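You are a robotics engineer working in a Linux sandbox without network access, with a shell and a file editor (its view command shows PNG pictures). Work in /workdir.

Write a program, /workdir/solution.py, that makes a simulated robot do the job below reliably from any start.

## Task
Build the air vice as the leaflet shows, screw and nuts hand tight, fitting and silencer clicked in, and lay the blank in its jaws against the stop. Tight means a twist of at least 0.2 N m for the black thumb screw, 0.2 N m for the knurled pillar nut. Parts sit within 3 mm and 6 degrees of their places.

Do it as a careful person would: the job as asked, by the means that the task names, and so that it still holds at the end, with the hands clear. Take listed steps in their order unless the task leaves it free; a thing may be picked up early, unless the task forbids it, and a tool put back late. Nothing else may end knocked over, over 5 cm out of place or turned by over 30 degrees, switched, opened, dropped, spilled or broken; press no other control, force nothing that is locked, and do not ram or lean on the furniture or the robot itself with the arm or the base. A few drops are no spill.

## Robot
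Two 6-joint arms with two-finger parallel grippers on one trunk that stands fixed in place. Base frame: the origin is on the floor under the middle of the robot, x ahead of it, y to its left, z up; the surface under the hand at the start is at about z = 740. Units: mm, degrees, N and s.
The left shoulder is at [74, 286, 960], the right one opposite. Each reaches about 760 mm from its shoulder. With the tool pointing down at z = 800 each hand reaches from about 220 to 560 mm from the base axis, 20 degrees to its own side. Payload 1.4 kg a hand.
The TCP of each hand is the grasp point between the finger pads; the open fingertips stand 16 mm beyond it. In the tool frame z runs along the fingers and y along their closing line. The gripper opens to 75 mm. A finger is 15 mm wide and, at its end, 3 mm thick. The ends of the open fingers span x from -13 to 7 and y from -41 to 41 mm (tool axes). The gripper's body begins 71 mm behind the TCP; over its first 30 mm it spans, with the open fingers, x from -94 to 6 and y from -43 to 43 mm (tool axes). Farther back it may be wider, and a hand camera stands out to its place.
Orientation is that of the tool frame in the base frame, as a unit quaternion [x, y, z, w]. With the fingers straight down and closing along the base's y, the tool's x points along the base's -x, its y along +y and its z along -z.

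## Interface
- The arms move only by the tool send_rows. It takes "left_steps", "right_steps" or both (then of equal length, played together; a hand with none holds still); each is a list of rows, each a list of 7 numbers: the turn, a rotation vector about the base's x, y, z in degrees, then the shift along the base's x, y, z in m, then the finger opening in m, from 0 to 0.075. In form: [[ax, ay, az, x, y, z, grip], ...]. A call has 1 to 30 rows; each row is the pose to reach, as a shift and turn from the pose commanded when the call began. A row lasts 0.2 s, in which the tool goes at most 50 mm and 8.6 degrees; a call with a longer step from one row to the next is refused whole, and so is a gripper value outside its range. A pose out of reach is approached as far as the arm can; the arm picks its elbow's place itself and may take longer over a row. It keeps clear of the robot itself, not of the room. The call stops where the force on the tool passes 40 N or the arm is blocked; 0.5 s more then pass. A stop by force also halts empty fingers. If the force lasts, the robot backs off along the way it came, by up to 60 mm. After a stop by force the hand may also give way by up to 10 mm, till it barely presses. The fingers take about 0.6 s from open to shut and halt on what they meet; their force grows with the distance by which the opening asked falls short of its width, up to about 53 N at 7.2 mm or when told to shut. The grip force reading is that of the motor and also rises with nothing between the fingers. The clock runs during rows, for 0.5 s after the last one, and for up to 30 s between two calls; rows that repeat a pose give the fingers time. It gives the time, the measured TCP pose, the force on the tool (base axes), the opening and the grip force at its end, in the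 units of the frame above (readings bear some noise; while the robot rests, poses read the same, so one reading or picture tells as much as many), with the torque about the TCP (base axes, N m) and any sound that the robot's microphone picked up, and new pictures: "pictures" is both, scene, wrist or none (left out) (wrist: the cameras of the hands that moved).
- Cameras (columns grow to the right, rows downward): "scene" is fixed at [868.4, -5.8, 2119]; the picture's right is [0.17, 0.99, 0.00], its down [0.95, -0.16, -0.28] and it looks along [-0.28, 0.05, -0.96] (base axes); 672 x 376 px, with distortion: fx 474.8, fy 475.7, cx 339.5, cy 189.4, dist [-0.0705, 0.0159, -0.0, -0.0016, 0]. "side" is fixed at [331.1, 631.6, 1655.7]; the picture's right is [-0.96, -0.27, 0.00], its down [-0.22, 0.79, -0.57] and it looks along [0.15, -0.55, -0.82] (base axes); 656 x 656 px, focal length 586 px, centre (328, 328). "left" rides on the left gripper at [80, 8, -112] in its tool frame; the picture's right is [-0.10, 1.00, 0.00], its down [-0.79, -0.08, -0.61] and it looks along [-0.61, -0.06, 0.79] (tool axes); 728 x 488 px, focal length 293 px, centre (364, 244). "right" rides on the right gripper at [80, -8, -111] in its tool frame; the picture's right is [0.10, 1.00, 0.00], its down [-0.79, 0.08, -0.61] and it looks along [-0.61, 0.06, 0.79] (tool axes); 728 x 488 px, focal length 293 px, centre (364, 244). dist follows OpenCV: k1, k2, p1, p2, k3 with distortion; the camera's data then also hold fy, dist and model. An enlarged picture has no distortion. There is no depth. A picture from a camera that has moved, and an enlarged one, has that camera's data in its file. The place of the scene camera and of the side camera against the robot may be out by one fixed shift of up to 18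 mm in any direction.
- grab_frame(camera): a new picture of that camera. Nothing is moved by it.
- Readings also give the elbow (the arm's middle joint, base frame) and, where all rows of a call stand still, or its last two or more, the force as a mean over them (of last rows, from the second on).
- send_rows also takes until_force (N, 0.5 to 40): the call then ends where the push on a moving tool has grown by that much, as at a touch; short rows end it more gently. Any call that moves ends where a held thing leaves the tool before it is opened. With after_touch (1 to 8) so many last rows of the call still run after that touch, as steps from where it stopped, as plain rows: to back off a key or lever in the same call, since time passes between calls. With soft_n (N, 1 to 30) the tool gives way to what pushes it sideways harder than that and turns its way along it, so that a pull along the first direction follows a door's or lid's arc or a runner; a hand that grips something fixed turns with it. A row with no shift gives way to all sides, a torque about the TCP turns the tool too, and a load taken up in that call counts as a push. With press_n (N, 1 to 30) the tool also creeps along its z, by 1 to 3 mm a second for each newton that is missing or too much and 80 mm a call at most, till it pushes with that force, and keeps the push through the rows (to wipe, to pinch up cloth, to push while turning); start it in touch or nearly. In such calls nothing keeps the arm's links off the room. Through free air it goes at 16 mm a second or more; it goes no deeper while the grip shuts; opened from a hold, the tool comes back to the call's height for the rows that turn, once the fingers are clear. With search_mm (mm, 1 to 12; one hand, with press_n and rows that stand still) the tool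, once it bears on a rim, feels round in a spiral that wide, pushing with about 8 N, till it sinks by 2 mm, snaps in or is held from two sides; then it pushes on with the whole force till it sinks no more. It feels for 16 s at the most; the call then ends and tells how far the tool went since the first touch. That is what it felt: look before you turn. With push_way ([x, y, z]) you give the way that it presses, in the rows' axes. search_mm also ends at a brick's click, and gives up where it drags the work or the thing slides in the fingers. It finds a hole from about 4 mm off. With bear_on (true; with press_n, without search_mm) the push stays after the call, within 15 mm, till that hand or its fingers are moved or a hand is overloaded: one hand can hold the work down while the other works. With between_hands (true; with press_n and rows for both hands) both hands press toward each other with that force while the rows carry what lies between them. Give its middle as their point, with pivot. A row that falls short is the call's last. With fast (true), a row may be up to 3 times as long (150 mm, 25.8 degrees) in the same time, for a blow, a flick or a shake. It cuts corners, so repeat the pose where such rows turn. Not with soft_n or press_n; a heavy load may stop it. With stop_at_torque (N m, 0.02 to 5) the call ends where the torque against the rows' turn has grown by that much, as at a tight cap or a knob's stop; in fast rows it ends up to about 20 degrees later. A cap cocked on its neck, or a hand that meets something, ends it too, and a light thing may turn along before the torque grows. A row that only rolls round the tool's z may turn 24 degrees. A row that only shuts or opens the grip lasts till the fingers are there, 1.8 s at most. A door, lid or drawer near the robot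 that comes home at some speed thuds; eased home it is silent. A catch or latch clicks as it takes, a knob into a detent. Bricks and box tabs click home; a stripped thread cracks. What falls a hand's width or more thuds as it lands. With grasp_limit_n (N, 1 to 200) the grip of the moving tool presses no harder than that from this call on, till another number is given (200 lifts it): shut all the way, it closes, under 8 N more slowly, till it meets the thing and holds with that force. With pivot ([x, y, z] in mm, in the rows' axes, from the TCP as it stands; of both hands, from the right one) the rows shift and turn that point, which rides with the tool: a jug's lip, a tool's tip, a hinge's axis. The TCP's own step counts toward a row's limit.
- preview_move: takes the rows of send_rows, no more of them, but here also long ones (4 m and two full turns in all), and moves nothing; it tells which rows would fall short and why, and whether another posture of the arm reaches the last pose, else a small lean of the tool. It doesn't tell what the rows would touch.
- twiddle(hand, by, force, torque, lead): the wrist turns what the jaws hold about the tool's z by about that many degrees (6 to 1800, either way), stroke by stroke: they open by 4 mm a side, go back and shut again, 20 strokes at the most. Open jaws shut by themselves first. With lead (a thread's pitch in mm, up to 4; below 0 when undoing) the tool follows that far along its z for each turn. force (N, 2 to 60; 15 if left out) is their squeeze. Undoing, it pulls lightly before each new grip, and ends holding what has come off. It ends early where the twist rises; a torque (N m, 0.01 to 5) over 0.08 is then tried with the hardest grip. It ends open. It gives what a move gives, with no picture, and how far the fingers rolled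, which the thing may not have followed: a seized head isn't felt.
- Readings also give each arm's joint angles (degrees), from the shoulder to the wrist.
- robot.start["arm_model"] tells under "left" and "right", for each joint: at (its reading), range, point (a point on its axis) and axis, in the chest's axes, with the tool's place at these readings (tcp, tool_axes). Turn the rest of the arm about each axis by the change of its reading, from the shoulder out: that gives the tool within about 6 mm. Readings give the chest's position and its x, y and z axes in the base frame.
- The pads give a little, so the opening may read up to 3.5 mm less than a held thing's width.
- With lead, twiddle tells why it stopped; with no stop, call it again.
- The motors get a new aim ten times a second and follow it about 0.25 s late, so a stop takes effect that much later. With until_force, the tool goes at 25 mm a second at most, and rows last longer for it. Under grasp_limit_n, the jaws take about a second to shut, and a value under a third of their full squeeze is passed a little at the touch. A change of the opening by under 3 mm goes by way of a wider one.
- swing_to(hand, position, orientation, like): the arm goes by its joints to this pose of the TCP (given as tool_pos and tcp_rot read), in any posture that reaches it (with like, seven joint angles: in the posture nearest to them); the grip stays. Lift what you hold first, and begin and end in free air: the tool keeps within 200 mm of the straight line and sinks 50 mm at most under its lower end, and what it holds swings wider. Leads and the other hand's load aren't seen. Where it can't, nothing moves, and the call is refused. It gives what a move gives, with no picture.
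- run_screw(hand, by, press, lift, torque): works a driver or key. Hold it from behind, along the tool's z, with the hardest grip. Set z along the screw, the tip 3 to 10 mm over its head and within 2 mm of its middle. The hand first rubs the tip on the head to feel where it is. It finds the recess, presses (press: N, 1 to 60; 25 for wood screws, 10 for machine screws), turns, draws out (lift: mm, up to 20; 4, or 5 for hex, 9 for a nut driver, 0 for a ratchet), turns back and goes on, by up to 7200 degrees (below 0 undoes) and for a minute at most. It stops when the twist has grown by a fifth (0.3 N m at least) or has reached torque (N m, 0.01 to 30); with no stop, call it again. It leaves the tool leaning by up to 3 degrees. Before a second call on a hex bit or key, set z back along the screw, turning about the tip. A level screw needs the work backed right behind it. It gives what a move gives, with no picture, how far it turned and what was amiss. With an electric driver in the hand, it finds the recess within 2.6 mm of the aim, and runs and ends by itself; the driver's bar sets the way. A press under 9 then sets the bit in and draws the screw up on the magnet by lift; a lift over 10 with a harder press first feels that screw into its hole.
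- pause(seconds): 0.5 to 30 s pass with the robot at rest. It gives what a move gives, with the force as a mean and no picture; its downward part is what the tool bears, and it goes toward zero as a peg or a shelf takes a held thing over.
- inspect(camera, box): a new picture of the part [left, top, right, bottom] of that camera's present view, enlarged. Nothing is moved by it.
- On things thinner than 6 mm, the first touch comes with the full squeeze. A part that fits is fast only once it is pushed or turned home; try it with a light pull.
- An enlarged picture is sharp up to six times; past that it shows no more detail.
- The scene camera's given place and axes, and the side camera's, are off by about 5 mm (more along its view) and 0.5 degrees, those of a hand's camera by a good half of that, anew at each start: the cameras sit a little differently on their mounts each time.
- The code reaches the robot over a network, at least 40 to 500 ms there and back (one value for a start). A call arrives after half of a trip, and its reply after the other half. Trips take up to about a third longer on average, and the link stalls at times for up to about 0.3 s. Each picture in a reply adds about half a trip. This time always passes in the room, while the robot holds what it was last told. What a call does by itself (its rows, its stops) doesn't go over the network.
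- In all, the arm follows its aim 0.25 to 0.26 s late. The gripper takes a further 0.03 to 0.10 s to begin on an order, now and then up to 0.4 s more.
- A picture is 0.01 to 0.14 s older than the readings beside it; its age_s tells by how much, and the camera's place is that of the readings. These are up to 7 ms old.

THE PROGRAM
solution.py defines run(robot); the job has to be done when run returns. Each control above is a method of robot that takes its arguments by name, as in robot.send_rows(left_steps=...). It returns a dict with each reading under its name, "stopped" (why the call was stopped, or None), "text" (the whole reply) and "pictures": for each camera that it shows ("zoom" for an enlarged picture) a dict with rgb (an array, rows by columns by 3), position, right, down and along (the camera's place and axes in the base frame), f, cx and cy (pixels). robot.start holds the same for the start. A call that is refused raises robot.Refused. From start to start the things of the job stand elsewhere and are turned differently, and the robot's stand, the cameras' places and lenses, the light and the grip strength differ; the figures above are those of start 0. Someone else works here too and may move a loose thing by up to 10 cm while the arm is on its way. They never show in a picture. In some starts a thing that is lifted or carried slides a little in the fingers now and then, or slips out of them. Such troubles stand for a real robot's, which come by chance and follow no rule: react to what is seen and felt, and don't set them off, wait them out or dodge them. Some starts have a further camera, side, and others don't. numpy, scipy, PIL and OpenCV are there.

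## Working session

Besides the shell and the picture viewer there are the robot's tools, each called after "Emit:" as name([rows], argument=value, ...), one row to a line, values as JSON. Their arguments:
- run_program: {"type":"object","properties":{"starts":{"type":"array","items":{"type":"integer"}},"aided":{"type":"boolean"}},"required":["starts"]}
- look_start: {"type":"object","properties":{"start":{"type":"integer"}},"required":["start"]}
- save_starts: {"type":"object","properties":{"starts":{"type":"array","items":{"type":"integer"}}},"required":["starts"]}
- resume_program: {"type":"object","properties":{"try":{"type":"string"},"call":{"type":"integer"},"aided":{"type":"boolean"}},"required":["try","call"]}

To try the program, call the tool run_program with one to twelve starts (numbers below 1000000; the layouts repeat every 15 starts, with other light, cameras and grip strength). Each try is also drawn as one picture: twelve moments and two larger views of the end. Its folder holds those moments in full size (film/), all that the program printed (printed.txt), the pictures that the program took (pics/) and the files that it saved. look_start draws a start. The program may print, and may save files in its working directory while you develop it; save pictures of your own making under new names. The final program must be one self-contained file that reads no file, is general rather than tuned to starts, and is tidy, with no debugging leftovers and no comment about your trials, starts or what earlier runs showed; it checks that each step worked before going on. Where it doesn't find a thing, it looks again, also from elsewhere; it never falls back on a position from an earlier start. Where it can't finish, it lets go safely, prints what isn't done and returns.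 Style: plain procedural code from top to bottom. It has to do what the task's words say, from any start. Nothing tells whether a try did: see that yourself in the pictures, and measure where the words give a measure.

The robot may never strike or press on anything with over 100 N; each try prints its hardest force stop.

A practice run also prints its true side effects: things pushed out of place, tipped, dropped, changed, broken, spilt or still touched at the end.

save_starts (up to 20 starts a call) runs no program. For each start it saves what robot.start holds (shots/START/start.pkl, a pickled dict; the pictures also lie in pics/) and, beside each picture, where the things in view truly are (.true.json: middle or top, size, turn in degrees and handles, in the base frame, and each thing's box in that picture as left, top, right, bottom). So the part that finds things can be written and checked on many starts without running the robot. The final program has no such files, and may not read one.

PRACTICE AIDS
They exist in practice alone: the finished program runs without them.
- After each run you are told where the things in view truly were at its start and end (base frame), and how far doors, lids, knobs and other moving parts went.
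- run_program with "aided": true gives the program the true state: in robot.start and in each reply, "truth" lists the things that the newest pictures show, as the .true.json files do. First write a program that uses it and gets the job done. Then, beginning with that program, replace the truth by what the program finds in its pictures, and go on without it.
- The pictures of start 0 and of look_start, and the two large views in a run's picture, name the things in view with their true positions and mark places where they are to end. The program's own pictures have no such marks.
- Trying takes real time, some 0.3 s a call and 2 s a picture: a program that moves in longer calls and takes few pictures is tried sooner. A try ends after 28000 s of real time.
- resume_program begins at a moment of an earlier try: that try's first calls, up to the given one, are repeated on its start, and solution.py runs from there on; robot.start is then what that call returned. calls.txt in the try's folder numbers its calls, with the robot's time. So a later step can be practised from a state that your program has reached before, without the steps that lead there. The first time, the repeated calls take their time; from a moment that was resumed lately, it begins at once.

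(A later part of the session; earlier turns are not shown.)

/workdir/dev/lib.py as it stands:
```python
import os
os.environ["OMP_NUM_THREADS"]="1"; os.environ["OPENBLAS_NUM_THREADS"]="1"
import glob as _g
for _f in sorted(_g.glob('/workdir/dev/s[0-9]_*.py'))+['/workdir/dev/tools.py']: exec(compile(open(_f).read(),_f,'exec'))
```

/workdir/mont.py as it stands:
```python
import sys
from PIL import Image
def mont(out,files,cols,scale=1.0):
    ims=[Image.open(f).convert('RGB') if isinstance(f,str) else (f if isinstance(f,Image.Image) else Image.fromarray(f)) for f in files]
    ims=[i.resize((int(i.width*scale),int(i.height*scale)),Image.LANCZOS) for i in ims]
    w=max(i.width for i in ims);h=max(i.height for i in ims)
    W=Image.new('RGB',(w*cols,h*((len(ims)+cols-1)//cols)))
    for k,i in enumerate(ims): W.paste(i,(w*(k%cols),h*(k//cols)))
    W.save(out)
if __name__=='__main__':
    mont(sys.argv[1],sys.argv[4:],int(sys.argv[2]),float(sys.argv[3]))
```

Emit:
run_program(starts=[124,125,126,127,128,129,130,132,133,134,135,136])

```text
start 124: the program ran to its end; ended at 2325 s after 899 calls; force stops 0; side effects: none; picture: runs/064_start124/film.png
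truly, at the start (base frame, mm): short dowel pin middle [442.0, 180.0, 755.0], turned -12.0 degrees; short dowel pin middle [412.0, -280.0, 755.0], turned 172.0 degrees; fixed jaw middle [452.0, 259.0, 756.0], turned -88.0 degrees; sliding jaw middle [544.0, 388.0, 756.0], turned 28.0 degrees; keeper strip middle [715.0, 261.0, 745.0], turned -96.0 degrees; stepped soft jaw middle [578.0, 296.0, 760.0], turned 76.0 degrees; keeper strip middle [775.0, 366.0, 745.0], turned -97.0 degrees; stepped soft jaw middle [480.0, 537.0, 760.0], turned -108.0 degrees; air cylinder middle [673.0, -136.0, 761.0], turned -62.0 degrees; rod guard middle [753.0, 59.0, 758.0], turned -149.0 degrees; orange tipped stop pin middle [457.0, -183.0, 777.0], turned -90.0 degrees; trial blank middle [651.0, -322.0, 750.0], turned -144.0 degrees; black thumb screw middle [572.0, -314.0, 773.0], turned -153.0 degrees; knurled pillar nut middle [453.0, -96.0, 774.0], turned -46.0 degrees; knurled pillar nut middle [496.0, -155.0, 774.0], turned -90.0 degrees; knurled pillar nut middle [457.0, -224.0, 774.0], turned -147.0 degrees
truly, at the end (base frame, mm): short dowel pin middle [555.0, 217.0, 763.0], turned 0.0 degrees; short dowel pin middle [607.0, 217.0, 763.0], turned -168.0 degrees; fixed jaw middle [580.0, 212.0, 778.0], turned -90.0 degrees; sliding jaw middle [581.0, 98.0, 778.0], turned 90.0 degrees; keeper strip middle [625.0, 88.0, 773.0], turned -90.0 degrees; stepped soft jaw middle [449.0, 65.0, 760.0], turned 0.0 degrees; keeper strip middle [731.0, 369.0, 745.0], turned -99.0 degrees; stepped soft jaw middle [480.0, 537.0, 760.0], turned -108.0 degrees; air cylinder middle [673.0, -136.0, 761.0], turned -61.0 degrees; rod guard middle [525.0, 9.0, 787.0], turned -154.0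 degrees; orange tipped stop pin middle [457.0, -183.0, 777.0], turned -90.0 degrees; trial blank middle [651.0, -322.0, 750.0], turned -144.0 degrees; black thumb screw middle [581.0, 217.0, 792.0], turned 50.0 degrees; knurled pillar nut middle [498.0, -100.0, 774.0], turned -41.0 degrees; knurled pillar nut middle [496.0, -155.0, 774.0], turned -90.0 degrees; knurled pillar nut middle [457.0, -224.0, 774.0], turned -147.0 degrees
CAPPED at 6 keeper {'real': 2350, 'troubles': 4}

start 125: the program did not end by itself; ended at 10 s after 15 calls; force stops 0; side effects: none; picture: runs/064_start125/film.png
truly, at the start (base frame, mm): short dowel pin middle [430.0, -24.0, 755.0], turned 73.0 degrees; short dowel pin middle [385.0, 100.0, 755.0], turned -139.0 degrees; fixed jaw middle [401.0, 222.0, 756.0], turned -30.0 degrees; sliding jaw middle [556.0, 487.0, 756.0], turned 120.0 degrees; keeper strip middle [670.0, 43.0, 745.0], turned -51.0 degrees; stepped soft jaw middle [606.0, 213.0, 760.0], turned -85.0 degrees; keeper strip middle [752.0, 331.0, 745.0], turned 133.0 degrees; stepped soft jaw middle [531.0, 321.0, 760.0], turned 83.0 degrees; air cylinder middle [648.0, -169.0, 761.0], turned 180.0 degrees; rod guard middle [629.0, -426.0, 758.0], turned -123.0 degrees; orange tipped stop pin middle [407.0, -233.0, 777.0], turned -90.0 degrees; trial blank middle [649.0, -308.0, 750.0], turned 99.0 degrees; black thumb screw middle [480.0, -473.0, 773.0], turned 25.0 degrees; knurled pillar nut middle [497.0, -112.0, 758.0], turned -10.0 degrees; knurled pillar nut middle [463.0, -197.0, 774.0], turned -90.0 degrees; knurled pillar nut middle [503.0, -275.0, 758.0], turned 61.0 degrees
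truly, at the end (base frame, mm): short dowel pin middle [430.0, -24.0, 755.0], turned 73.0 degrees; short dowel pin middle [385.0, 100.0, 755.0], turned -139.0 degrees; fixed jaw middle [401.0, 222.0, 756.0], turned -30.0 degrees; sliding jaw middle [556.0, 487.0, 756.0], turned 120.0 degrees; keeper strip middle [670.0, 43.0, 745.0], turned -51.0 degrees; stepped soft jaw middle [606.0, 213.0, 760.0], turned -85.0 degrees; keeper strip middle [752.0, 331.0, 745.0], turned 133.0 degrees; stepped soft jaw middle [531.0, 321.0, 760.0], turned 83.0 degrees; air cylinder middle [648.0, -169.0, 761.0], turned 180.0 degrees; rod guard middle [629.0, -426.0, 758.0], turned -123.0 degrees; orange tipped stop pin middle [407.0, -233.0, 777.0], turned -90.0 degrees; trial blank middle [649.0, -308.0, 750.0], turned 99.0 degrees; black thumb screw middle [480.0, -473.0, 773.0], turned 25.0 degrees; knurled pillar nut middle [497.0, -112.0, 758.0], turned -10.0 degrees; knurled pillar nut middle [463.0, -197.0, 774.0], turned -90.0 degrees; knurled pillar nut middle [503.0, -275.0, 758.0], turned 61.0 degrees

start 126: the program ran to its end; ended at 673 s after 282 calls; force stops 0; side effects: none; picture: runs/064_start126/film.png
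truly, at the start (base frame, mm): short dowel pin middle [693.0, -14.0, 755.0], turned 126.0 degrees; short dowel pin middle [559.0, -388.0, 755.0], turned 71.0 degrees; fixed jaw middle [460.0, 374.0, 756.0], turned 179.0 degrees; sliding jaw middle [393.0, 405.0, 756.0], turned 159.0 degrees; keeper strip middle [661.0, 347.0, 745.0], turned -167.0 degrees; stepped soft jaw middle [587.0, 414.0, 760.0], turned 8.0 degrees; keeper strip middle [388.0, 215.0, 745.0], turned 13.0 degrees; stepped soft jaw middle [478.0, 475.0, 760.0], turned -43.0 degrees; air cylinder middle [582.0, -100.0, 761.0], turned -88.0 degrees; rod guard middle [496.0, -344.0, 758.0], turned 64.0 degrees; orange tipped stop pin middle [407.0, -133.0, 777.0], turned -90.0 degrees; trial blank middle [782.0, -186.0, 750.0], turned -99.0 degrees; black thumb screw middle [564.0, -272.0, 773.0], turned 61.0 degrees; knurled pillar nut middle [463.0, -43.0, 774.0], turned -90.0 degrees; knurled pillar nut middle [463.0, -97.0, 774.0], turned -90.0 degrees; knurled pillar nut middle [463.0, -151.0, 774.0], turned -90.0 degrees
truly, at the end (base frame, mm): short dowel pin middle [561.0, 266.0, 763.0], turned 166.0 degrees; short dowel pin middle [498.0, -107.0, 745.0], turned 163.0 degrees; fixed jaw middle [460.0, 374.0, 756.0], turned 179.0 degrees; sliding jaw middle [393.0, 405.0, 756.0], turned 159.0 degrees; keeper strip middle [661.0, 347.0, 745.0], turned -167.0 degrees; stepped soft jaw middle [587.0, 414.0, 760.0], turned 8.0 degrees; keeper strip middle [388.0, 215.0, 745.0], turned 13.0 degrees; stepped soft jaw middle [478.0, 475.0, 760.0], turned -43.0 degrees; air cylinder middle [582.0, -100.0, 761.0], turned -88.0 degrees; rod guard middle [496.0, -344.0, 758.0], turned 64.0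 degrees; orange tipped stop pin middle [407.0, -133.0, 777.0], turned -90.0 degrees; trial blank middle [782.0, -186.0, 750.0], turned -99.0 degrees; black thumb screw middle [564.0, -272.0, 773.0], turned 61.0 degrees; knurled pillar nut middle [595.0, -377.0, 758.0], turned -150.0 degrees; knurled pillar nut middle [480.0, -430.0, 758.0], turned -120.0 degrees; knurled pillar nut middle [411.0, -392.0, 758.0], turned 0.0 degrees
CAPPED at 1 dowel {'real': 2350, 'troubles': -1}

start 127: the program ran to its end; ended at 1742 s after 827 calls; force stops 0; side effects: vice cylinder is still touched; picture: runs/064_start127/film.png
truly, at the start (base frame, mm): short dowel pin middle [375.0, 31.0, 755.0], turned -47.0 degrees; short dowel pin middle [380.0, 75.0, 755.0], turned -31.0 degrees; fixed jaw middle [414.0, 368.0, 756.0], turned -166.0 degrees; sliding jaw middle [416.0, 483.0, 756.0], turned 81.0 degrees; keeper strip middle [678.0, 294.0, 745.0], turned -31.0 degrees; stepped soft jaw middle [591.0, 324.0, 760.0], turned -142.0 degrees; keeper strip middle [646.0, 102.0, 745.0], turned 125.0 degrees; stepped soft jaw middle [565.0, 434.0, 760.0], turned 20.0 degrees; air cylinder middle [599.0, -125.0, 761.0], turned -98.0 degrees; rod guard middle [668.0, 3.0, 758.0], turned -123.0 degrees; orange tipped stop pin middle [407.0, -183.0, 777.0], turned -90.0 degrees; trial blank middle [553.0, -300.0, 750.0], turned 15.0 degrees; black thumb screw middle [517.0, -388.0, 773.0], turned -85.0 degrees; knurled pillar nut middle [463.0, -93.0, 774.0], turned -90.0 degrees; knurled pillar nut middle [463.0, -147.0, 774.0], turned -90.0 degrees; knurled pillar nut middle [463.0, -201.0, 774.0], turned -90.0 degrees
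truly, at the end (base frame, mm): short dowel pin middle [509.0, 216.0, 763.0], turned 104.0 degrees; short dowel pin middle [561.0, 216.0, 763.0], turned -2.0 degrees; fixed jaw middle [535.0, 211.0, 778.0], turned -90.0 degrees; sliding jaw middle [535.0, 97.0, 778.0], turned -89.0 degrees; keeper strip middle [490.0, 88.0, 773.0], turned 90.0 degrees; stepped soft jaw middle [535.0, 118.0, 782.0], turned 90.0 degrees; keeper strip middle [580.0, 87.0, 773.0], turned -90.0 degrees; stepped soft jaw middle [535.0, 190.0, 782.0], turned -90.0 degrees; air cylinder middle [535.0, 32.0, 783.0], turned -89.0 degrees; rod guard middle [534.0, 57.0, 780.0], turned -91.0 degrees; orange tipped stop pin middle [407.0, -183.0, 777.0], turned -90.0 degrees; trial blank middle [553.0, -300.0, 750.0], turned 15.0 degrees; black thumb screw middle [535.0, 216.0, 792.0], turned -54.0 degrees; knurled pillar nut middle [457.0, -465.0, 758.0], turned -91.0 degrees; knurled pillar nut middle [587.0, 87.0, 804.0], turned -70.0 degrees; knurled pillar nut middle [463.0, -201.0, 774.0], turned -90.0 degrees
CAPPED at 16 fitting {'real': 2350, 'troubles': -1}

start 128: the program ran to its end; ended at 1724 s after 926 calls; force stops 0; side effects: vice fitting on the floor; picture: runs/064_start128/film.png
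truly, at the start (base frame, mm): short dowel pin middle [425.0, 197.0, 755.0], turned 72.0 degrees; short dowel pin middle [385.0, 93.0, 755.0], turned 159.0 degrees; fixed jaw middle [492.0, 394.0, 756.0], turned 151.0 degrees; sliding jaw middle [394.0, 434.0, 756.0], turned 47.0 degrees; keeper strip middle [652.0, 467.0, 745.0], turned -65.0 degrees; stepped soft jaw middle [574.0, 365.0, 760.0], turned 164.0 degrees; keeper strip middle [723.0, 120.0, 745.0], turned -11.0 degrees; stepped soft jaw middle [532.0, 522.0, 760.0], turned 162.0 degrees; air cylinder middle [621.0, -79.0, 761.0], turned -24.0 degrees; rod guard middle [625.0, -233.0, 758.0], turned -46.0 degrees; orange tipped stop pin middle [407.0, -133.0, 777.0], turned -90.0 degrees; trial blank middle [749.0, -219.0, 750.0], turned 6.0 degrees; black thumb screw middle [510.0, -334.0, 773.0], turned -42.0 degrees; knurled pillar nut middle [467.0, -5.0, 767.0], turned -75.0 degrees; knurled pillar nut middle [472.0, -64.0, 774.0], turned 3.0 degrees; knurled pillar nut middle [455.0, -125.0, 774.0], turned 144.0 degrees
truly, at the end (base frame, mm): short dowel pin middle [509.0, 266.0, 763.0], turned 126.0 degrees; short dowel pin middle [561.0, 266.0, 763.0], turned 126.0 degrees; fixed jaw middle [535.0, 261.0, 778.0], turned -90.0 degrees; sliding jaw middle [535.0, 147.0, 778.0], turned 90.0 degrees; keeper strip middle [580.0, 137.0, 773.0], turned -89.0 degrees; stepped soft jaw middle [535.0, 240.0, 782.0], turned -90.0 degrees; keeper strip middle [489.0, 137.0, 773.0], turned 90.0 degrees; stepped soft jaw middle [534.0, 169.0, 782.0], turned 90.0 degrees; air cylinder middle [534.0, 82.0, 783.0], turned -90.0 degrees; rod guard middle [536.0, 108.0, 780.0], turned -90.0 degrees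; orange tipped stop pin middle [407.0, -133.0, 777.0], turned -90.0 degrees; trial blank middle [749.0, -219.0, 750.0], turned 6.0 degrees; black thumb screw middle [535.0, 266.0, 792.0], turned 9.0 degrees; knurled pillar nut middle [468.0, -5.0, 767.0], turned -74.0 degrees; knurled pillar nut middle [587.0, 137.0, 804.0], turned 46.0 degrees; knurled pillar nut middle [455.0, -125.0, 774.0], turned 144.0 degrees
CAPPED at 16 fitting {'real': 2350, 'troubles': -1}

start 129: the program ran to its end; ended at 1885 s after 855 calls; force stops 0; side effects: none; picture: runs/064_start129/film.png
truly, at the start (base frame, mm): short dowel pin middle [528.0, -300.0, 755.0], turned -70.0 degrees; short dowel pin middle [419.0, 36.0, 755.0], turned 34.0 degrees; fixed jaw middle [488.0, 364.0, 756.0], turned -36.0 degrees; sliding jaw middle [422.0, 466.0, 756.0], turned 138.0 degrees; keeper strip middle [680.0, 285.0, 745.0], turned 46.0 degrees; stepped soft jaw middle [575.0, 486.0, 760.0], turned -52.0 degrees; keeper strip middle [697.0, 418.0, 745.0], turned 123.0 degrees; stepped soft jaw middle [505.0, 553.0, 760.0], turned -162.0 degrees; air cylinder middle [656.0, -102.0, 761.0], turned -159.0 degrees; rod guard middle [439.0, -393.0, 758.0], turned 116.0 degrees; orange tipped stop pin middle [425.0, -142.0, 777.0], turned -90.0 degrees; trial blank middle [608.0, -238.0, 750.0], turned 39.0 degrees; black thumb screw middle [421.0, -307.0, 773.0], turned -23.0 degrees; knurled pillar nut middle [481.0, -52.0, 774.0], turned -90.0 degrees; knurled pillar nut middle [481.0, -106.0, 774.0], turned -90.0 degrees; knurled pillar nut middle [481.0, -160.0, 774.0], turned -90.0 degrees
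truly, at the end (base frame, mm): short dowel pin middle [509.0, 266.0, 763.0], turned 107.0 degrees; short dowel pin middle [561.0, 266.0, 763.0], turned -84.0 degrees; fixed jaw middle [534.0, 261.0, 778.0], turned -91.0 degrees; sliding jaw middle [535.0, 147.0, 778.0], turned 90.0 degrees; keeper strip middle [490.0, 137.0, 773.0], turned 91.0 degrees; stepped soft jaw middle [534.0, 241.0, 782.0], turned -90.0 degrees; keeper strip middle [580.0, 137.0, 773.0], turned -89.0 degrees; stepped soft jaw middle [535.0, 169.0, 782.0], turned 91.0 degrees; air cylinder middle [535.0, 82.0, 783.0], turned -90.0 degrees; rod guard middle [533.0, 109.0, 780.0], turned 90.0 degrees; orange tipped stop pin middle [425.0, -142.0, 777.0], turned -90.0 degrees; trial blank middle [608.0, -238.0, 750.0], turned 39.0 degrees; black thumb screw middle [535.0, 266.0, 792.0], turned -96.0 degrees; knurled pillar nut middle [396.0, 5.0, 751.0], turned 45.0 degrees; knurled pillar nut middle [587.0, 137.0, 804.0], turned -39.0 degrees; knurled pillar nut middle [481.0, -160.0, 774.0], turned -90.0 degrees
CAPPED at 15 silencer {'real': 2350, 'troubles': -1}

start 130: the program ran to its end; ended at 2326 s after 1099 calls; force stops 0; side effects: none; picture: runs/064_start130/film.png
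truly, at the start (base frame, mm): short dowel pin middle [476.0, 305.0, 755.0], turned -50.0 degrees; short dowel pin middle [440.0, 74.0, 755.0], turned 77.0 degrees; fixed jaw middle [468.0, 396.0, 756.0], turned 178.0 degrees; sliding jaw middle [623.0, 538.0, 756.0], turned -13.0 degrees; keeper strip middle [452.0, 172.0, 745.0], turned -161.0 degrees; stepped soft jaw middle [665.0, 417.0, 760.0], turned -32.0 degrees; keeper strip middle [714.0, 277.0, 745.0], turned 63.0 degrees; stepped soft jaw middle [468.0, 537.0, 760.0], turned 169.0 degrees; air cylinder middle [718.0, -120.0, 761.0], turned 179.0 degrees; rod guard middle [619.0, -3.0, 758.0], turned -140.0 degrees; orange tipped stop pin middle [457.0, -83.0, 777.0], turned -90.0 degrees; trial blank middle [610.0, -105.0, 750.0], turned -75.0 degrees; black thumb screw middle [564.0, -320.0, 773.0], turned 170.0 degrees; knurled pillar nut middle [487.0, 75.0, 758.0], turned -172.0 degrees; knurled pillar nut middle [534.0, -50.0, 774.0], turned -134.0 degrees; knurled pillar nut middle [513.0, -101.0, 774.0], turned -90.0 degrees
truly, at the end (base frame, mm): short dowel pin middle [611.0, 316.0, 763.0], turned -41.0 degrees; short dowel pin middle [559.0, 316.0, 763.0], turned 177.0 degrees; fixed jaw middle [584.0, 311.0, 778.0], turned -91.0 degrees; sliding jaw middle [585.0, 196.0, 778.0], turned -90.0 degrees; keeper strip middle [630.0, 187.0, 773.0], turned 90.0 degrees; stepped soft jaw middle [583.0, 290.0, 782.0], turned -91.0 degrees; keeper strip middle [539.0, 187.0, 773.0], turned 90.0 degrees; stepped soft jaw middle [584.0, 219.0, 782.0], turned 90.0 degrees; air cylinder middle [584.0, 131.0, 783.0], turned -90.0 degrees; rod guard middle [583.0, 157.0, 780.0], turned -91.0 degrees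; orange tipped stop pin middle [457.0, -83.0, 777.0], turned -90.0 degrees; trial blank middle [569.0, -321.0, 750.0], turned -160.0 degrees; black thumb screw middle [585.0, 316.0, 792.0], turned -95.0 degrees; knurled pillar nut middle [637.0, 187.0, 804.0], turned 145.0 degrees; knurled pillar nut middle [534.0, -50.0, 774.0], turned -134.0 degrees; knurled pillar nut middle [460.0, -393.0, 758.0], turned 170.0 degrees
CAPPED at 15 silencer {'real': 2350, 'troubles': -1}

start 132: the program did not end by itself; ended at 9 s after 15 calls; force stops 0; side effects: none; picture: runs/064_start132/film.png
truly, at the start (base frame, mm): short dowel pin middle [400.0, 61.0, 755.0], turned 158.0 degrees; short dowel pin middle [488.0, 35.0, 755.0], turned -15.0 degrees; fixed jaw middle [467.0, 218.0, 756.0], turned 143.0 degrees; sliding jaw middle [564.0, 458.0, 756.0], turned -68.0 degrees; keeper strip middle [432.0, 430.0, 745.0], turned -67.0 degrees; stepped soft jaw middle [541.0, 317.0, 760.0], turned -1.0 degrees; keeper strip middle [746.0, 103.0, 745.0], turned -14.0 degrees; stepped soft jaw middle [688.0, 296.0, 760.0], turned -150.0 degrees; air cylinder middle [638.0, -175.0, 761.0], turned -77.0 degrees; rod guard middle [753.0, -144.0, 758.0], turned 176.0 degrees; orange tipped stop pin middle [457.0, -183.0, 777.0], turned -90.0 degrees; trial blank middle [620.0, -344.0, 750.0], turned -146.0 degrees; black thumb screw middle [508.0, -393.0, 773.0], turned 143.0 degrees; knurled pillar nut middle [490.0, -36.0, 758.0], turned 152.0 degrees; knurled pillar nut middle [513.0, -147.0, 774.0], turned -90.0 degrees; knurled pillar nut middle [492.0, -193.0, 774.0], turned -171.0 degrees
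truly, at the end (base frame, mm): short dowel pin middle [400.0, 61.0, 755.0], turned 158.0 degrees; short dowel pin middle [488.0, 35.0, 755.0], turned -15.0 degrees; fixed jaw middle [467.0, 218.0, 756.0], turned 143.0 degrees; sliding jaw middle [564.0, 458.0, 756.0], turned -68.0 degrees; keeper strip middle [432.0, 430.0, 745.0], turned -67.0 degrees; stepped soft jaw middle [541.0, 317.0, 760.0], turned -1.0 degrees; keeper strip middle [746.0, 103.0, 745.0], turned -14.0 degrees; stepped soft jaw middle [688.0, 296.0, 760.0], turned -150.0 degrees; air cylinder middle [638.0, -175.0, 761.0], turned -77.0 degrees; rod guard middle [753.0, -144.0, 758.0], turned 176.0 degrees; orange tipped stop pin middle [457.0, -183.0, 777.0], turned -90.0 degrees; trial blank middle [620.0, -344.0, 750.0], turned -146.0 degrees; black thumb screw middle [508.0, -393.0, 773.0], turned 143.0 degrees; knurled pillar nut middle [490.0, -36.0, 758.0], turned 152.0 degrees; knurled pillar nut middle [513.0, -147.0, 774.0], turned -90.0 degrees; knurled pillar nut middle [492.0, -193.0, 774.0], turned -171.0 degrees

start 133: the program ran to its end; ended at 1735 s after 830 calls; force stops 0; side effects: none; picture: runs/064_start133/film.png
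truly, at the start (base frame, mm): short dowel pin middle [375.0, 158.0, 755.0], turned -24.0 degrees; short dowel pin middle [374.0, 34.0, 755.0], turned -61.0 degrees; fixed jaw middle [408.0, 303.0, 756.0], turned -108.0 degrees; sliding jaw middle [528.0, 454.0, 756.0], turned 4.0 degrees; keeper strip middle [658.0, 470.0, 745.0], turned -170.0 degrees; stepped soft jaw middle [578.0, 321.0, 760.0], turned 112.0 degrees; keeper strip middle [659.0, 294.0, 745.0], turned 141.0 degrees; stepped soft jaw middle [580.0, 571.0, 760.0], turned -10.0 degrees; air cylinder middle [598.0, -91.0, 761.0], turned 124.0 degrees; rod guard middle [751.0, 41.0, 758.0], turned 44.0 degrees; orange tipped stop pin middle [407.0, -133.0, 777.0], turned -90.0 degrees; trial blank middle [751.0, -179.0, 750.0], turned 121.0 degrees; black thumb screw middle [489.0, -316.0, 773.0], turned -58.0 degrees; knurled pillar nut middle [467.0, -56.0, 774.0], turned -95.0 degrees; knurled pillar nut middle [463.0, -97.0, 774.0], turned -90.0 degrees; knurled pillar nut middle [463.0, -151.0, 774.0], turned -90.0 degrees
truly, at the end (base frame, mm): short dowel pin middle [509.0, 266.0, 763.0], turned -11.0 degrees; short dowel pin middle [561.0, 266.0, 763.0], turned -33.0 degrees; fixed jaw middle [535.0, 261.0, 778.0], turned -90.0 degrees; sliding jaw middle [535.0, 147.0, 778.0], turned -89.0 degrees; keeper strip middle [580.0, 137.0, 773.0], turned -90.0 degrees; stepped soft jaw middle [535.0, 241.0, 782.0], turned -90.0 degrees; keeper strip middle [489.0, 137.0, 773.0], turned -90.0 degrees; stepped soft jaw middle [535.0, 169.0, 782.0], turned 90.0 degrees; air cylinder middle [535.0, 82.0, 783.0], turned -90.0 degrees; rod guard middle [534.0, 109.0, 780.0], turned -90.0 degrees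; orange tipped stop pin middle [573.0, 205.0, 781.0], turned -100.0 degrees; trial blank middle [536.0, 205.0, 807.0], turned 180.0 degrees; black thumb screw middle [535.0, 266.0, 792.0], turned -18.0 degrees; knurled pillar nut middle [587.0, 137.0, 804.0], turned -57.0 degrees; knurled pillar nut middle [463.0, -97.0, 774.0], turned -90.0 degrees; knurled pillar nut middle [463.0, -151.0, 774.0], turned -90.0 degrees
ALL

start 134: the program ran to its end; ended at 5 s after 18 calls; force stops 0; side effects: none; picture: runs/064_start134/film.png
truly, at the start (base frame, mm): short dowel pin middle [438.0, 38.0, 755.0], turned 126.0 degrees; short dowel pin middle [620.0, -306.0, 755.0], turned -58.0 degrees; fixed jaw middle [399.0, 379.0, 756.0], turned -48.0 degrees; sliding jaw middle [497.0, 587.0, 756.0], turned 126.0 degrees; keeper strip middle [699.0, 322.0, 745.0], turned -141.0 degrees; stepped soft jaw middle [523.0, 314.0, 760.0], turned -89.0 degrees; keeper strip middle [632.0, 444.0, 745.0], turned -128.0 degrees; stepped soft jaw middle [526.0, 465.0, 760.0], turned 43.0 degrees; air cylinder middle [617.0, -88.0, 761.0], turned -100.0 degrees; rod guard middle [400.0, 179.0, 758.0], turned 114.0 degrees; orange tipped stop pin middle [400.0, -130.0, 777.0], turned -88.0 degrees; trial blank middle [681.0, -206.0, 750.0], turned 83.0 degrees; black thumb screw middle [411.0, -333.0, 773.0], turned -57.0 degrees; knurled pillar nut middle [471.0, -43.0, 774.0], turned 7.0 degrees; knurled pillar nut middle [455.0, -92.0, 774.0], turned -88.0 degrees; knurled pillar nut middle [456.0, -146.0, 774.0], turned -88.0 degrees
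truly, at the end (base frame, mm): short dowel pin middle [438.0, 38.0, 755.0], turned 126.0 degrees; short dowel pin middle [620.0, -306.0, 755.0], turned -58.0 degrees; fixed jaw middle [399.0, 379.0, 756.0], turned -48.0 degrees; sliding jaw middle [497.0, 587.0, 756.0], turned 126.0 degrees; keeper strip middle [699.0, 322.0, 745.0], turned -141.0 degrees; stepped soft jaw middle [523.0, 314.0, 760.0], turned -89.0 degrees; keeper strip middle [632.0, 444.0, 745.0], turned -128.0 degrees; stepped soft jaw middle [526.0, 465.0, 760.0], turned 43.0 degrees; air cylinder middle [617.0, -88.0, 761.0], turned -100.0 degrees; rod guard middle [400.0, 179.0, 758.0], turned 114.0 degrees; orange tipped stop pin middle [400.0, -130.0, 777.0], turned -88.0 degrees; trial blank middle [681.0, -206.0, 750.0], turned 83.0 degrees; black thumb screw middle [411.0, -333.0, 773.0], turned -57.0 degrees; knurled pillar nut middle [471.0, -43.0, 774.0], turned 7.0 degrees; knurled pillar nut middle [455.0, -92.0, 774.0], turned -88.0 degrees; knurled pillar nut middle [456.0, -146.0, 774.0], turned -88.0 degrees
CRASH Trouble('the base is not to be seen')

start 135: the program ran to its end; ended at 2220 s after 957 calls; force stops 0; side effects: none; picture: runs/064_start135/film.png
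truly, at the start (base frame, mm): short dowel pin middle [357.0, 159.0, 755.0], turned -155.0 degrees; short dowel pin middle [409.0, -347.0, 755.0], turned -2.0 degrees; fixed jaw middle [532.0, 367.0, 756.0], turned -94.0 degrees; sliding jaw middle [423.0, 464.0, 756.0], turned 27.0 degrees; keeper strip middle [719.0, 88.0, 745.0], turned -103.0 degrees; stepped soft jaw middle [542.0, 437.0, 760.0], turned 138.0 degrees; keeper strip middle [665.0, 305.0, 745.0], turned 150.0 degrees; stepped soft jaw middle [604.0, 498.0, 760.0], turned 176.0 degrees; air cylinder middle [592.0, -68.0, 761.0], turned -96.0 degrees; rod guard middle [572.0, -204.0, 758.0], turned -74.0 degrees; orange tipped stop pin middle [407.0, -133.0, 777.0], turned -90.0 degrees; trial blank middle [737.0, -74.0, 750.0], turned 75.0 degrees; black thumb screw middle [546.0, -319.0, 773.0], turned 86.0 degrees; knurled pillar nut middle [463.0, -43.0, 774.0], turned -90.0 degrees; knurled pillar nut middle [463.0, -97.0, 774.0], turned -90.0 degrees; knurled pillar nut middle [463.0, -151.0, 774.0], turned -90.0 degrees
truly, at the end (base frame, mm): short dowel pin middle [487.0, 272.0, 763.0], turned 78.0 degrees; short dowel pin middle [539.0, 272.0, 763.0], turned 34.0 degrees; fixed jaw middle [512.0, 267.0, 778.0], turned -90.0 degrees; sliding jaw middle [513.0, 152.0, 778.0], turned 91.0 degrees; keeper strip middle [558.0, 143.0, 773.0], turned -90.0 degrees; stepped soft jaw middle [512.0, 174.0, 782.0], turned 91.0 degrees; keeper strip middle [468.0, 143.0, 773.0], turned 91.0 degrees; stepped soft jaw middle [512.0, 246.0, 782.0], turned -90.0 degrees; air cylinder middle [512.0, 87.0, 783.0], turned -90.0 degrees; rod guard middle [513.0, 114.0, 780.0], turned -91.0 degrees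; orange tipped stop pin middle [551.0, 211.0, 781.0], turned -110.0 degrees; trial blank middle [514.0, 211.0, 807.0], turned -180.0 degrees; black thumb screw middle [513.0, 272.0, 792.0], turned 105.0 degrees; knurled pillar nut middle [565.0, 143.0, 804.0], turned -89.0 degrees; knurled pillar nut middle [458.0, -366.0, 758.0], turned -64.0 degrees; knurled pillar nut middle [386.0, 39.0, 758.0], turned 60.0 degrees
ALL

start 136: the program did not end by itself; ended at 4 s after 14 calls; force stops 0; side effects: none; picture: runs/064_start136/film.png
truly, at the start (base frame, mm): short dowel pin middle [428.0, -46.0, 755.0], turned -53.0 degrees; short dowel pin middle [607.0, -162.0, 755.0], turned 40.0 degrees; fixed jaw middle [460.0, 253.0, 756.0], turned -166.0 degrees; sliding jaw middle [495.0, 371.0, 756.0], turned -93.0 degrees; keeper strip middle [464.0, 56.0, 745.0], turned -110.0 degrees; stepped soft jaw middle [728.0, 303.0, 760.0], turned 24.0 degrees; keeper strip middle [615.0, 229.0, 745.0], turned 164.0 degrees; stepped soft jaw middle [615.0, 413.0, 760.0], turned 36.0 degrees; air cylinder middle [722.0, -206.0, 761.0], turned 112.0 degrees; rod guard middle [528.0, -499.0, 758.0], turned 127.0 degrees; orange tipped stop pin middle [462.0, -246.0, 777.0], turned -88.0 degrees; trial blank middle [680.0, -385.0, 750.0], turned 62.0 degrees; black thumb screw middle [585.0, -330.0, 773.0], turned -5.0 degrees; knurled pillar nut middle [490.0, -63.0, 758.0], turned -64.0 degrees; knurled pillar nut middle [481.0, -163.0, 774.0], turned -47.0 degrees; knurled pillar nut middle [554.0, -189.0, 758.0], turned -50.0 degrees
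truly, at the end (base frame, mm): short dowel pin middle [428.0, -46.0, 755.0], turned -53.0 degrees; short dowel pin middle [607.0, -162.0, 755.0], turned 40.0 degrees; fixed jaw middle [460.0, 253.0, 756.0], turned -166.0 degrees; sliding jaw middle [495.0, 371.0, 756.0], turned -93.0 degrees; keeper strip middle [464.0, 56.0, 745.0], turned -110.0 degrees; stepped soft jaw middle [728.0, 303.0, 760.0], turned 24.0 degrees; keeper strip middle [615.0, 229.0, 745.0], turned 164.0 degrees; stepped soft jaw middle [615.0, 413.0, 760.0], turned 36.0 degrees; air cylinder middle [722.0, -206.0, 761.0], turned 112.0 degrees; rod guard middle [528.0, -499.0, 758.0], turned 127.0 degrees; orange tipped stop pin middle [462.0, -246.0, 777.0], turned -88.0 degrees; trial blank middle [680.0, -385.0, 750.0], turned 62.0 degrees; black thumb screw middle [585.0, -330.0, 773.0], turned -5.0 degrees; knurled pillar nut middle [490.0, -63.0, 758.0], turned -64.0 degrees; knurled pillar nut middle [481.0, -163.0, 774.0], turned -47.0 degrees; knurled pillar nut middle [554.0, -189.0, 758.0], turned -50.0 degrees
```

```bash
cd /workdir; for k in 125 132 136 134; do echo == $k; cat runs/064_start$k/printed.txt | tail -3 | cut -c1-300; tail -3 runs/064_start$k/log.txt | cut -c1-200; tail -2 runs/064_start$k/calls.txt; done; free -m; cat /sys/fs/cgroup/memory.max /sys/fs/cgroup/memory.peak /sys/fs/cgroup/memory.events 2>/dev/null; df -h /tmp /workdir; du -sh /tmp/tops; ls runs/064_start134/pics
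```

```text
== 125
14 9.7 s inspect
15 10.2 s inspect
== 132
14 8.2 s inspect
15 8.7 s inspect
== 136
13 4.1 s inspect
14 4.2 s inspect
== 134
CRASH Trouble('the base is not to be seen')
    raise Trouble("the base is not to be seen")
lib.Trouble: the base is not to be seen

17 5.2 s inspect
18 5.3 s inspect
               total        used        free      shared  buff/cache   available
Mem:            3984         423        3291          13         557        3560
Swap:              0           0           0
Filesystem      Size  Used Avail Use% Mounted on
/dev/vda        252G   17G   66G  20% /
/dev/vda        252G   17G   66G  20% /
428M	/tmp/tops
000_left.json
000_left.png
000_right.json
000_right.png
000_scene.json
000_scene.png
000_side.json
000_side.png
003_scene.json
003_scene.png
004_scene.json
004_scene.png
005_zoom.json
005_zoom.png
006_zoom.json
006_zoom.png
007_zoom.json
007_zoom.png
008_zoom.json
008_zoom.png
009_zoom.json
009_zoom.png
010_zoom.json
010_zoom.png
011_zoom.json
011_zoom.png
012_zoom.json
012_zoom.png
013_zoom.json
013_zoom.png
014_zoom.json
014_zoom.png
015_zoom.json
015_zoom.png
016_zoom.json
016_zoom.png
017_zoom.json
017_zoom.png
018_zoom.json
018_zoom.pngtail: cannot open 'runs/064_start125/log.txt' for reading: No such file or directory
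tail: cannot open 'runs/064_start132/log.txt' for reading: No such file or directory
tail: cannot open 'runs/064_start136/log.txt' for reading: No such file or directory
```

```bash
cd /workdir; dev/S 064_start124 064_start126 064_start127 064_start128 064_start129 064_start130 064_start133 064_start135; sed -n '1,/^def levels/p' dev/s5_find.py
```

```text
== 064_start124
55 T drop;94 dowel;102 T drop;143 T dowel is not to be seen at its p;190 dowel;221 T drop;255 fixed;266 T drop;415 T screw does not go into its place;635 T screw does not go into its place;811 screw;819 T drop;852 slider;880 keeper;
== 064_start126
52 T drop;142 dowel;198 T dowel is out of reach;219 T dowel is out of reach;240 T dowel is out of reach;261 T dowel is out of reach;282 T dowel is out of reach;
== 064_start127
44 T drop;83 dowel;91 T drop;126 dowel;134 T drop;173 fixed;199 T drop;229 screw;237 T drop;307 slider;336 keeper;344 T drop;374 keeper;379 T cylinder is not where it was;400 T drop;430 cylinder;441 T drop;477 nut;485 T drop;514 soft;522 T drop;563 soft;571 T drop;641 guard;660 silencer;668 T drop;688 T fingers have landed on something;787 T fitting is out of reach;807 T fingers have landed on something;827 T fingers have landed on something;
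== 064_start128
50 T drop;85 dowel;93 T drop;128 dowel;143 T drop;184 fixed;195 T drop;242 screw;247 T l held thing left tool; comm;269 T drop;307 slider;315 T drop;336 T fingers have landed on something;370 keeper;378 T drop;407 T l held thing left tool; comm;440 keeper;451 T drop;482 cylinder;491 T l held thing left tool; comm;524 nut;532 T drop;578 soft;586 T drop;621 soft;704 guard;723 silencer;734 T drop;782 T fitting is not to be seen at its;830 T fitting is not to be seen at its;878 T fitting is not to be seen at its;926 T fitting is not to be seen at its;
== 064_start129
47 T drop;82 dowel;118 dowel;136 fixed;166 T drop;202 screw;210 T drop;242 slider;262 T drop;308 keeper;325 keeper;346 T drop;380 cylinder;391 T drop;426 nut;443 soft;460 soft;471 T drop;515 guard;523 T drop;606 T silencer is out of reach;689 T silencer is out of reach;772 T silencer is not to be seen at it;855 T silencer is out of reach;
== 064_start130
45 T drop;76 dowel;84 T drop;120 T fingers have landed on something;168 dowel;195 fixed;221 T drop;336 screw;339 T fingers have landed on something;375 T drop;407 slider;415 T drop;477 keeper;494 keeper;537 T cylinder is not where it was;570 T drop;601 cylinder;612 T drop;646 nut;664 T drop;709 soft;717 T drop;766 soft;790 T drop;819 guard;827 T drop;895 T silencer is out of reach;963 T silencer is not to be seen at it;1031 T silencer is out of reach;1099 T silencer is not to be seen at i;
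== 064_start133
47 T drop;79 dowel;87 T drop;133 dowel;167 T drop;215 fixed;251 screw;259 T drop;300 slider;318 T drop;350 keeper;356 T l held thing left tool; comm;389 T drop;425 keeper;432 T l held thing left tool; comm;466 T drop;499 cylinder;507 T drop;561 nut;580 soft;598 T drop;655 soft;704 guard;723 silencer;742 fitting;750 T drop;782 pin;800 T drop;830 blank;
== 064_start135
55 T drop;113 dowel;121 T drop;174 dowel;199 T drop;229 fixed;240 T drop;304 screw;309 T l held thing left tool; comm;338 slider;346 T drop;377 keeper;385 T drop;418 keeper;429 T drop;459 cylinder;478 nut;486 T drop;530 soft;576 soft;608 guard;619 T drop;690 silencer;701 T drop;746 T fitting is not where it was;763 T fitting is out of reach;816 fitting;835 pin;860 T drop;909 T l held thing left tool; comm;928 T l held thing left tool; comm;957 blank;


# ---------------------------------------------------------------- finding things

def overhead(views, area, scale=1.6):
    """Joins views from one place into one that looks straight down on area (x0, x1, y0, y1).

    The first view is the widest, and the others take over its brightness.
    """
    eye = views[0]["T"][:3, 3]
    size = np.array([area[3] - area[2], area[1] - area[0]]) * scale // 2 * 2
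    top = dict(T=pose(rz(90) @ DOWN, eye), f=scale * (eye[2] - TABLE), size=size.astype(int), cache={},
               c=np.array([area[3] - eye[1], area[1] - eye[0]]) * scale)
    total, weights = 0, 0
    for i, view in enumerate(views):
        to, of = (np.array([[v["f"], 0, v["c"][0]], [0, v["f"], v["c"][1]], [0, 0, 1]]) @ v["T"][:3, :3].T
                  for v in (top, view))
        ramp = np.minimum(*np.meshgrid(*(np.minimum(np.arange(n), np.arange(n)[::-1]) for n in view["size"])))
        layers = np.dstack([view["image"], np.minimum(ramp, 25)]).astype(np.uint8)
        layers = cv2.warpPerspective(layers, to @ np.linalg.inv(of), top["size"])
        image, weight = layers[..., :3].astype(np.float32), layers[..., 3:].astype(np.float32)
        if i == 0:
            wide, total, weights = image, image * 0.5, np.full_like(weight, 0.5)
        both = (weight[::8, ::8, 0] > 0) & (wide[::8, ::8, 1] > 0)
        if i and both.any():
            total += image * np.median((wide[::8, ::8][both] + 1) / (image[::8, ::8][both] + 1), axis=0) * weight
            weights += weight
    top["image"] = np.clip(total / weights, 0, 255).astype(np.uint8)
    return top


# Colours are logarithms of red / green, green / blue and green, less the table's: (mean, tolerance).
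STEEL, BLACK = ((-0.23, -0.29, 0.5), (0.08, 0.1, 0.6)), ((-0.23, -0.31, -0.5), (0.08, 0.1, 0.45))
TINTS = dict(base=((-0.33, -0.42, 0), (0.12, 0.12, 0.5)), rack=((-0.03, 0.03, 0.18), (0.08, 0.14, 0.18)),
             fixed=BLACK, screw=BLACK, slider=((0.8, -0.1, -0.5), (0.35, 0.25, 0.9)),
             keeper=((-0.1, 0.4, 0.5), (0.16, 0.45, 0.7)), guard=((-0.05, 0.85, 0.4), (0.13, 0.3, 0.6)),
             pin=((0.4, 0.3, 0), (0.15, 0.3, 0.6)), fitting=((-0.8, -0.85, -0.2), (0.35, 0.35, 1.1)),
             silencer=((0.1, 0.55, -0.1), (0.12, 0.25, 0.7)), table=((0, 0, 0), (0.08, 0.12, 0.8)))
KINDS = dict(cylinder=1, slider=1, fixed=1, blank=1, guard=1, keeper=2, soft=2, screw=1, nut=4, spacer=1, pin=1,
             fitting=1, silencer=1, dowel=2)
SINKS = dict(pin=12, dowel=12, screw=12, silencer=8, fitting=8)  # into the rack's holes
LOOK_ALIKE = dict(base=[0, 180], rack=[0, 180], keeper=[0, 180], fixed=[0, 180], blank=[0, 90])


def tint_map(top, kind):
    """How well (0 to 1) each pixel of the halved view has the colour of that kind of thing."""
    if "colours" not in top["cache"]:
        colours = cv2.transform(np.log(halved(top, 1) + 3), np.array([[1.0, -1, 0], [0, 1, -1], [0, 1, 0]]))
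        sample = colours[::4, ::4].reshape(-1, 3)
        wood = sample[(np.abs(sample[:, :2] - (0.28, 0.33)) < (0.14, 0.15)).all(1)]
        colours -= np.float32(np.median(wood, axis=0) if len(wood) else (0.27, 0.31, 4.8))
        sample = colours[::8, ::8]
        wood = np.float32((np.abs(sample) < (0.1, 0.15, 0.8)).all(2))
        light = cv2.GaussianBlur(sample[..., 2] * wood, (0, 0), 14) / (cv2.GaussianBlur(wood, (0, 0), 14) + 1e-3)
        colours[..., 2] -= cv2.resize(light, colours.shape[1::-1])
        top["cache"]["colours"] = colours
    mean, tolerance = np.float32(TINTS.get(kind, STEEL))
    odd = cv2.transform(np.square((top["cache"]["colours"] - mean) / tolerance), np.ones((1, 3)))
    return np.exp(-0.5 * odd * np.sqrt(odd))


def paint(mask, pixels, value):
    cv2.fillConvexPoly(mask, cv2.convexHull(np.rint(pixels).clip(-9999, 9999).astype(np.int32)), value)
    return mask


def table_top(top):
    """Marks in the view where things on the table may show, and gives the table's corners."""
    wood = cv2.morphologyEx(np.uint8(tint_map(top, "table") > 0.3), cv2.MORPH_OPEN, np.ones((9, 9)))
    rim = max(cv2.findContours(wood, cv2.RETR_EXTERNAL, cv2.CHAIN_APPROX_SIMPLE)[0], key=cv2.contourArea)
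    top["table"] = cv2.dilate(paint(0 * wood, rim, 1), np.ones((31, 31)))
    return np.array([on_level(top, 2.0 * pixel, TABLE) for pixel in cv2.convexHull(rim)[:, 0]])


def unexplained(top, things):
    """1 where the halved view shows none of the known things, or only the rack's board."""
    mask = cv2.erode(np.uint8(halved(top, 1)[..., 1] > 0), np.ones((7, 7)))
    for thing in things:
        for piece in SHAPES[thing["kind"]]["pieces"][thing["kind"] == "rack":]:
            paint(mask, project(top, apply(thing["T"], piece))[0] / 2, 0)
    return mask


def rests(kind):
    """The poses in which a thing can lie on a level surface, the upright one first."""
    model = SHAPES[kind]
    volumes = [ConvexHull(piece).volume for piece in model["pieces"]]
    planes = ConvexHull(model["corners"] - np.average(model["centres"], 0, volumes)).equations
    ups = [UP]
    for plane in sorted(planes, key=lambda plane: abs(plane[2])):
        up = -plane[:3] if kind not in ROUND else np.array([np.hypot(*plane[:2]), 0, -plane[2]])
        if plane[3] > planes[planes[:, :3] @ plane[:3] > 0.7, 3].max() - 0.2 and max(ups @ up) < 0.97:
            ups.append(up)
    return [resting(kind, turn_onto(up + (1e-6, 0, 0), UP)) for up in ups]


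def resting(kind, R):
    """The pose with that turn which puts a thing on z = 0, its middle over the origin."""
    model = SHAPES[kind]
    return pose(R, -np.r_[(R @ model["middle"])[:2], (model["corners"] @ R[2]).min()])


def stencil(kind, rest):
    """What shows of a thing from straight above: edge points, their directions, points just inside and outside."""
    thing, eye = dict(kind=kind, T=rest), UP * 900
    points, directions, gaps = outline(thing, eye)
    shown = ~hidden(points, eye, [thing]) & (np.abs(directions[:, 2]) < 0.95)
    length = np.cumsum(gaps * shown)
    chosen = np.searchsorted(length, (np.arange(70) + 0.5) / 70 * length[-1])
    points, directions = points[chosen], directions[chosen]
    across = unit(np.cross(directions, UP)) * np.clip(SHAPES[kind]["radius"] / 20, 2.5, 5)
    beside = np.vstack([points + across, points - across])
    inside = hidden(eye + (beside - eye) * 1.2, eye, [thing])
    return points, directions, beside[inside][::2], beside[~inside][::2]


def sightings(top, tint, kind, rest, most):
    """The best places for a thing in that rest: score, pose about a point of it, that point's height and pixel."""
    points, directions, inside, outside = stencil(kind, rest)
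    anchor, extent = points.mean(0), np.ptp(points[:, :2], axis=0)
    offsets, depth = np.vstack([points, inside, outside]) - anchor, top["T"][2, 3] - TABLE - anchor[2]
    maps = np.concatenate([edge_maps(top, 1), np.uint8(tint * 255)[None]]).ravel()
    likely = cv2.blur(tint, (int(0.5 * extent.min()) + 4,) * 2) * top["table"]
    stride = 1 if extent.max() < 40 else 2
    pixels = np.argwhere(likely[::stride, ::stride] > (0.22 if extent.max() > 100 else 0.1))[:, ::-1] * stride
    parallax = np.rint(offsets[:, 2, None, None] / depth * (pixels - top["c"] / 2)).astype(np.int32)
    spots = (pixels + parallax) @ [1, tint.shape[1]]
    best, turns = np.zeros(len(pixels)), np.zeros(len(pixels))
    span = 45 if kind == "leaflet" else 0.1 if kind in ROUND and abs(rest[2, 2]) > 0.99 else 180
    for turn in np.arange(-span, span, np.clip(300 / extent.max(), 1.4, 15)):
        axes = rz(-turn) @ top["T"][:3, :2]
        along, channels = directions @ axes, np.full(len(offsets), 8)
        channels[:len(along)] = np.rint(np.arctan2(along[:, 0], -along[:, 1]) * 8 / np.pi) % 8
        at = np.rint(offsets @ axes * top["f"] / 2 / depth).astype(int) @ [1, tint.shape[1]] + channels * tint.size
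        under = np.split(maps.take(at[:, None] + spots, mode="clip"), [len(points), len(points) + len(inside)])
        edges, within, beyond = (rows.sum(0, dtype=np.uint16) / (255 * max(len(rows), 1)) for rows in under)
        score = (edges + 0.05) * (within - 0.5 * beyond)
        turns[score > best] = turn
        best = np.maximum(best, score)
    found = []
    while len(found) < most and best.max(initial=0) > 0.03:
        i = best.argmax()
        found.append((best[i], pose(rz(turns[i])) @ shifted(rest, -anchor), anchor[2], 2.0 * pixels[i]))
        best[np.linalg.norm(pixels - pixels[i], axis=1) < max(10, 0.25 * extent.min())] = 0
    return found


def levels(things, kind, T):
```

```bash
cd /workdir/dev; dmesg 2>/dev/null | grep -i -E "oom|killed" | tail -3 | cut -c1-200; cat z5.py z6.py z7.py; ls /tmp/tops; cd ..; python3 mont.py v/m.png 2 1.2 runs/064_start134/pics/003_scene.png runs/064_start134/pics/010_zoom.png
```

```text
# replay the survey of a run from its saved pictures
from lib import *
import lib
from PIL import Image
def pic(f):
    j=json.load(open(f[:-4]+'.json')); j['rgb']=np.array(Image.open(f).convert('RGB')); return j
class Replay:
    def __init__(s,run,first=1):
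        s.files=[f for f in sorted(glob.glob(f'../runs/{run}/pics/*.png'),key=lambda f:int(os.path.basename(f).split('_')[0])) if int(os.path.basename(f).split('_')[0])>=first]
    def grab_frame(s,camera): return dict(pictures={camera:pic(s.files.pop(0))})
    def inspect(s,camera,box): return dict(pictures={'zoom':pic(s.files.pop(0))})
def surveyed(run):
    w=SimpleNamespace(robot=Replay(run),arms=[make_arm("left", 1), make_arm("right", -1)],things=[],ghosts=[],barren=[],cameras={},grasps={},clicked=False)
    survey(w); return w
if __name__=='__main__':
    for run in sys.argv[1:]:
        w=surveyed(run)
        for t in w.things: print(t['kind'],middle(t).round(),round(t.get('clear',0),2))
        cv2.imwrite('../v/s.png',overlay(w.top,w.things)[...,::-1])
        for c in candidates(w.top,[t for t in w.things if t['kind'] not in KINDS],'fixed',5): print('  cand',middle(c).round(),round(c['clear'],2))
        print([on_level(w.top,p,TABLE+18).round() for p in odd_spots(w.top,w.things,w.table)])
# cache the survey's view and base of each start
from z5 import *
import re
lib.trace=lib.trace_view=lambda *a:None
lib.find_parts=lambda *a:None
runs={}
for r in sorted(glob.glob('../runs/0[3-6]*_start*')):
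    L=open(r+'/calls.txt').read().split('\n') if os.path.exists(r+'/calls.txt') else []
    if len(L)>11 and 'swing_to' in L[0] and 'grab_frame' in L[3] and os.path.exists(r+'/pics/003_scene.png'): runs[int(r.split('start')[1])]=os.path.basename(r)
for i,(k,r) in enumerate(sorted(runs.items())):
    if i%2!=int(sys.argv[1]): continue
    try: w=surveyed(r)
    except Exception as e: print(k,'ERR',e); continue
    w.robot=None; top=w.top; rack=of_kind(w.things,'rack'); s=''
    if rack:
        at=np.rint(project(top,apply(rack[0]['T'],np.array([(x,y,16) for x in range(-120,121,10) for y in (-45,-10,0,10)],float)))[0]/2).astype(int)
        s='%.2f %s'%(rack[0]['clear'],np.median(top['cache']['colours'][at[:,1],at[:,0]],0))
    top['cache']={}; pickle.dump(w,open(f'/tmp/tops/{k}.pkl','wb')); print(k,s,flush=True)
from lib import *
for k in sys.argv[1:]:
    w=pickle.load(open(f'/tmp/tops/{k}.pkl','rb')); old=of_kind(w.things,'rack'); w.things=[t for t in w.things if t['kind']!='rack']; t0=time.time()
    find(w.top,w.things,dict(rack=1),0.5); r=of_kind(w.things,'rack')[0]; t1=time.time()-t0; find_parts(w,w.top)
    print(k,'%.0fs %.2f'%(t1,r['clear']),(inv(w.base['T'])@r['T'])[:2,3].round(),round(heading(r['T'])),'moved',old and round(np.linalg.norm(middle(r)-middle(old[0])),1),missing(w),flush=True)
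0.pkl
109.pkl
11.pkl
110.pkl
111.pkl
112.pkl
113.pkl
114.pkl
115.pkl
116.pkl
117.pkl
119.pkl
120.pkl
122.pkl
123.pkl
14.pkl
15.pkl
16.pkl
167.pkl
17.pkl
18.pkl
19.pkl
20.pkl
21.pkl
22.pkl
227.pkl
23.pkl
24.pkl
25.pkl
26.pkl
27.pkl
28.pkl
29.pkl
3.pkl
30.pkl
31.pkl
32.pkl
33.pkl
34.pkl
35.pkl
36.pkl
37.pkl
38.pkl
39.pkl
4.pkl
40.pkl
41.pkl
42.pkl
43.pkl
44.pkl
45.pkl
46.pkl
48.pkl
49.pkl
50.pkl
51.pkl
52.pkl
54.pkl
56.pkl
57.pkl
58.pkl
6.pkl
60.pkl
64.pkl
67.pkl
71.pkl
72.pkl
75.pkl
79.pkl
8.pkl
82.pkl
86.pkl
87.pkl
94.pkl
```

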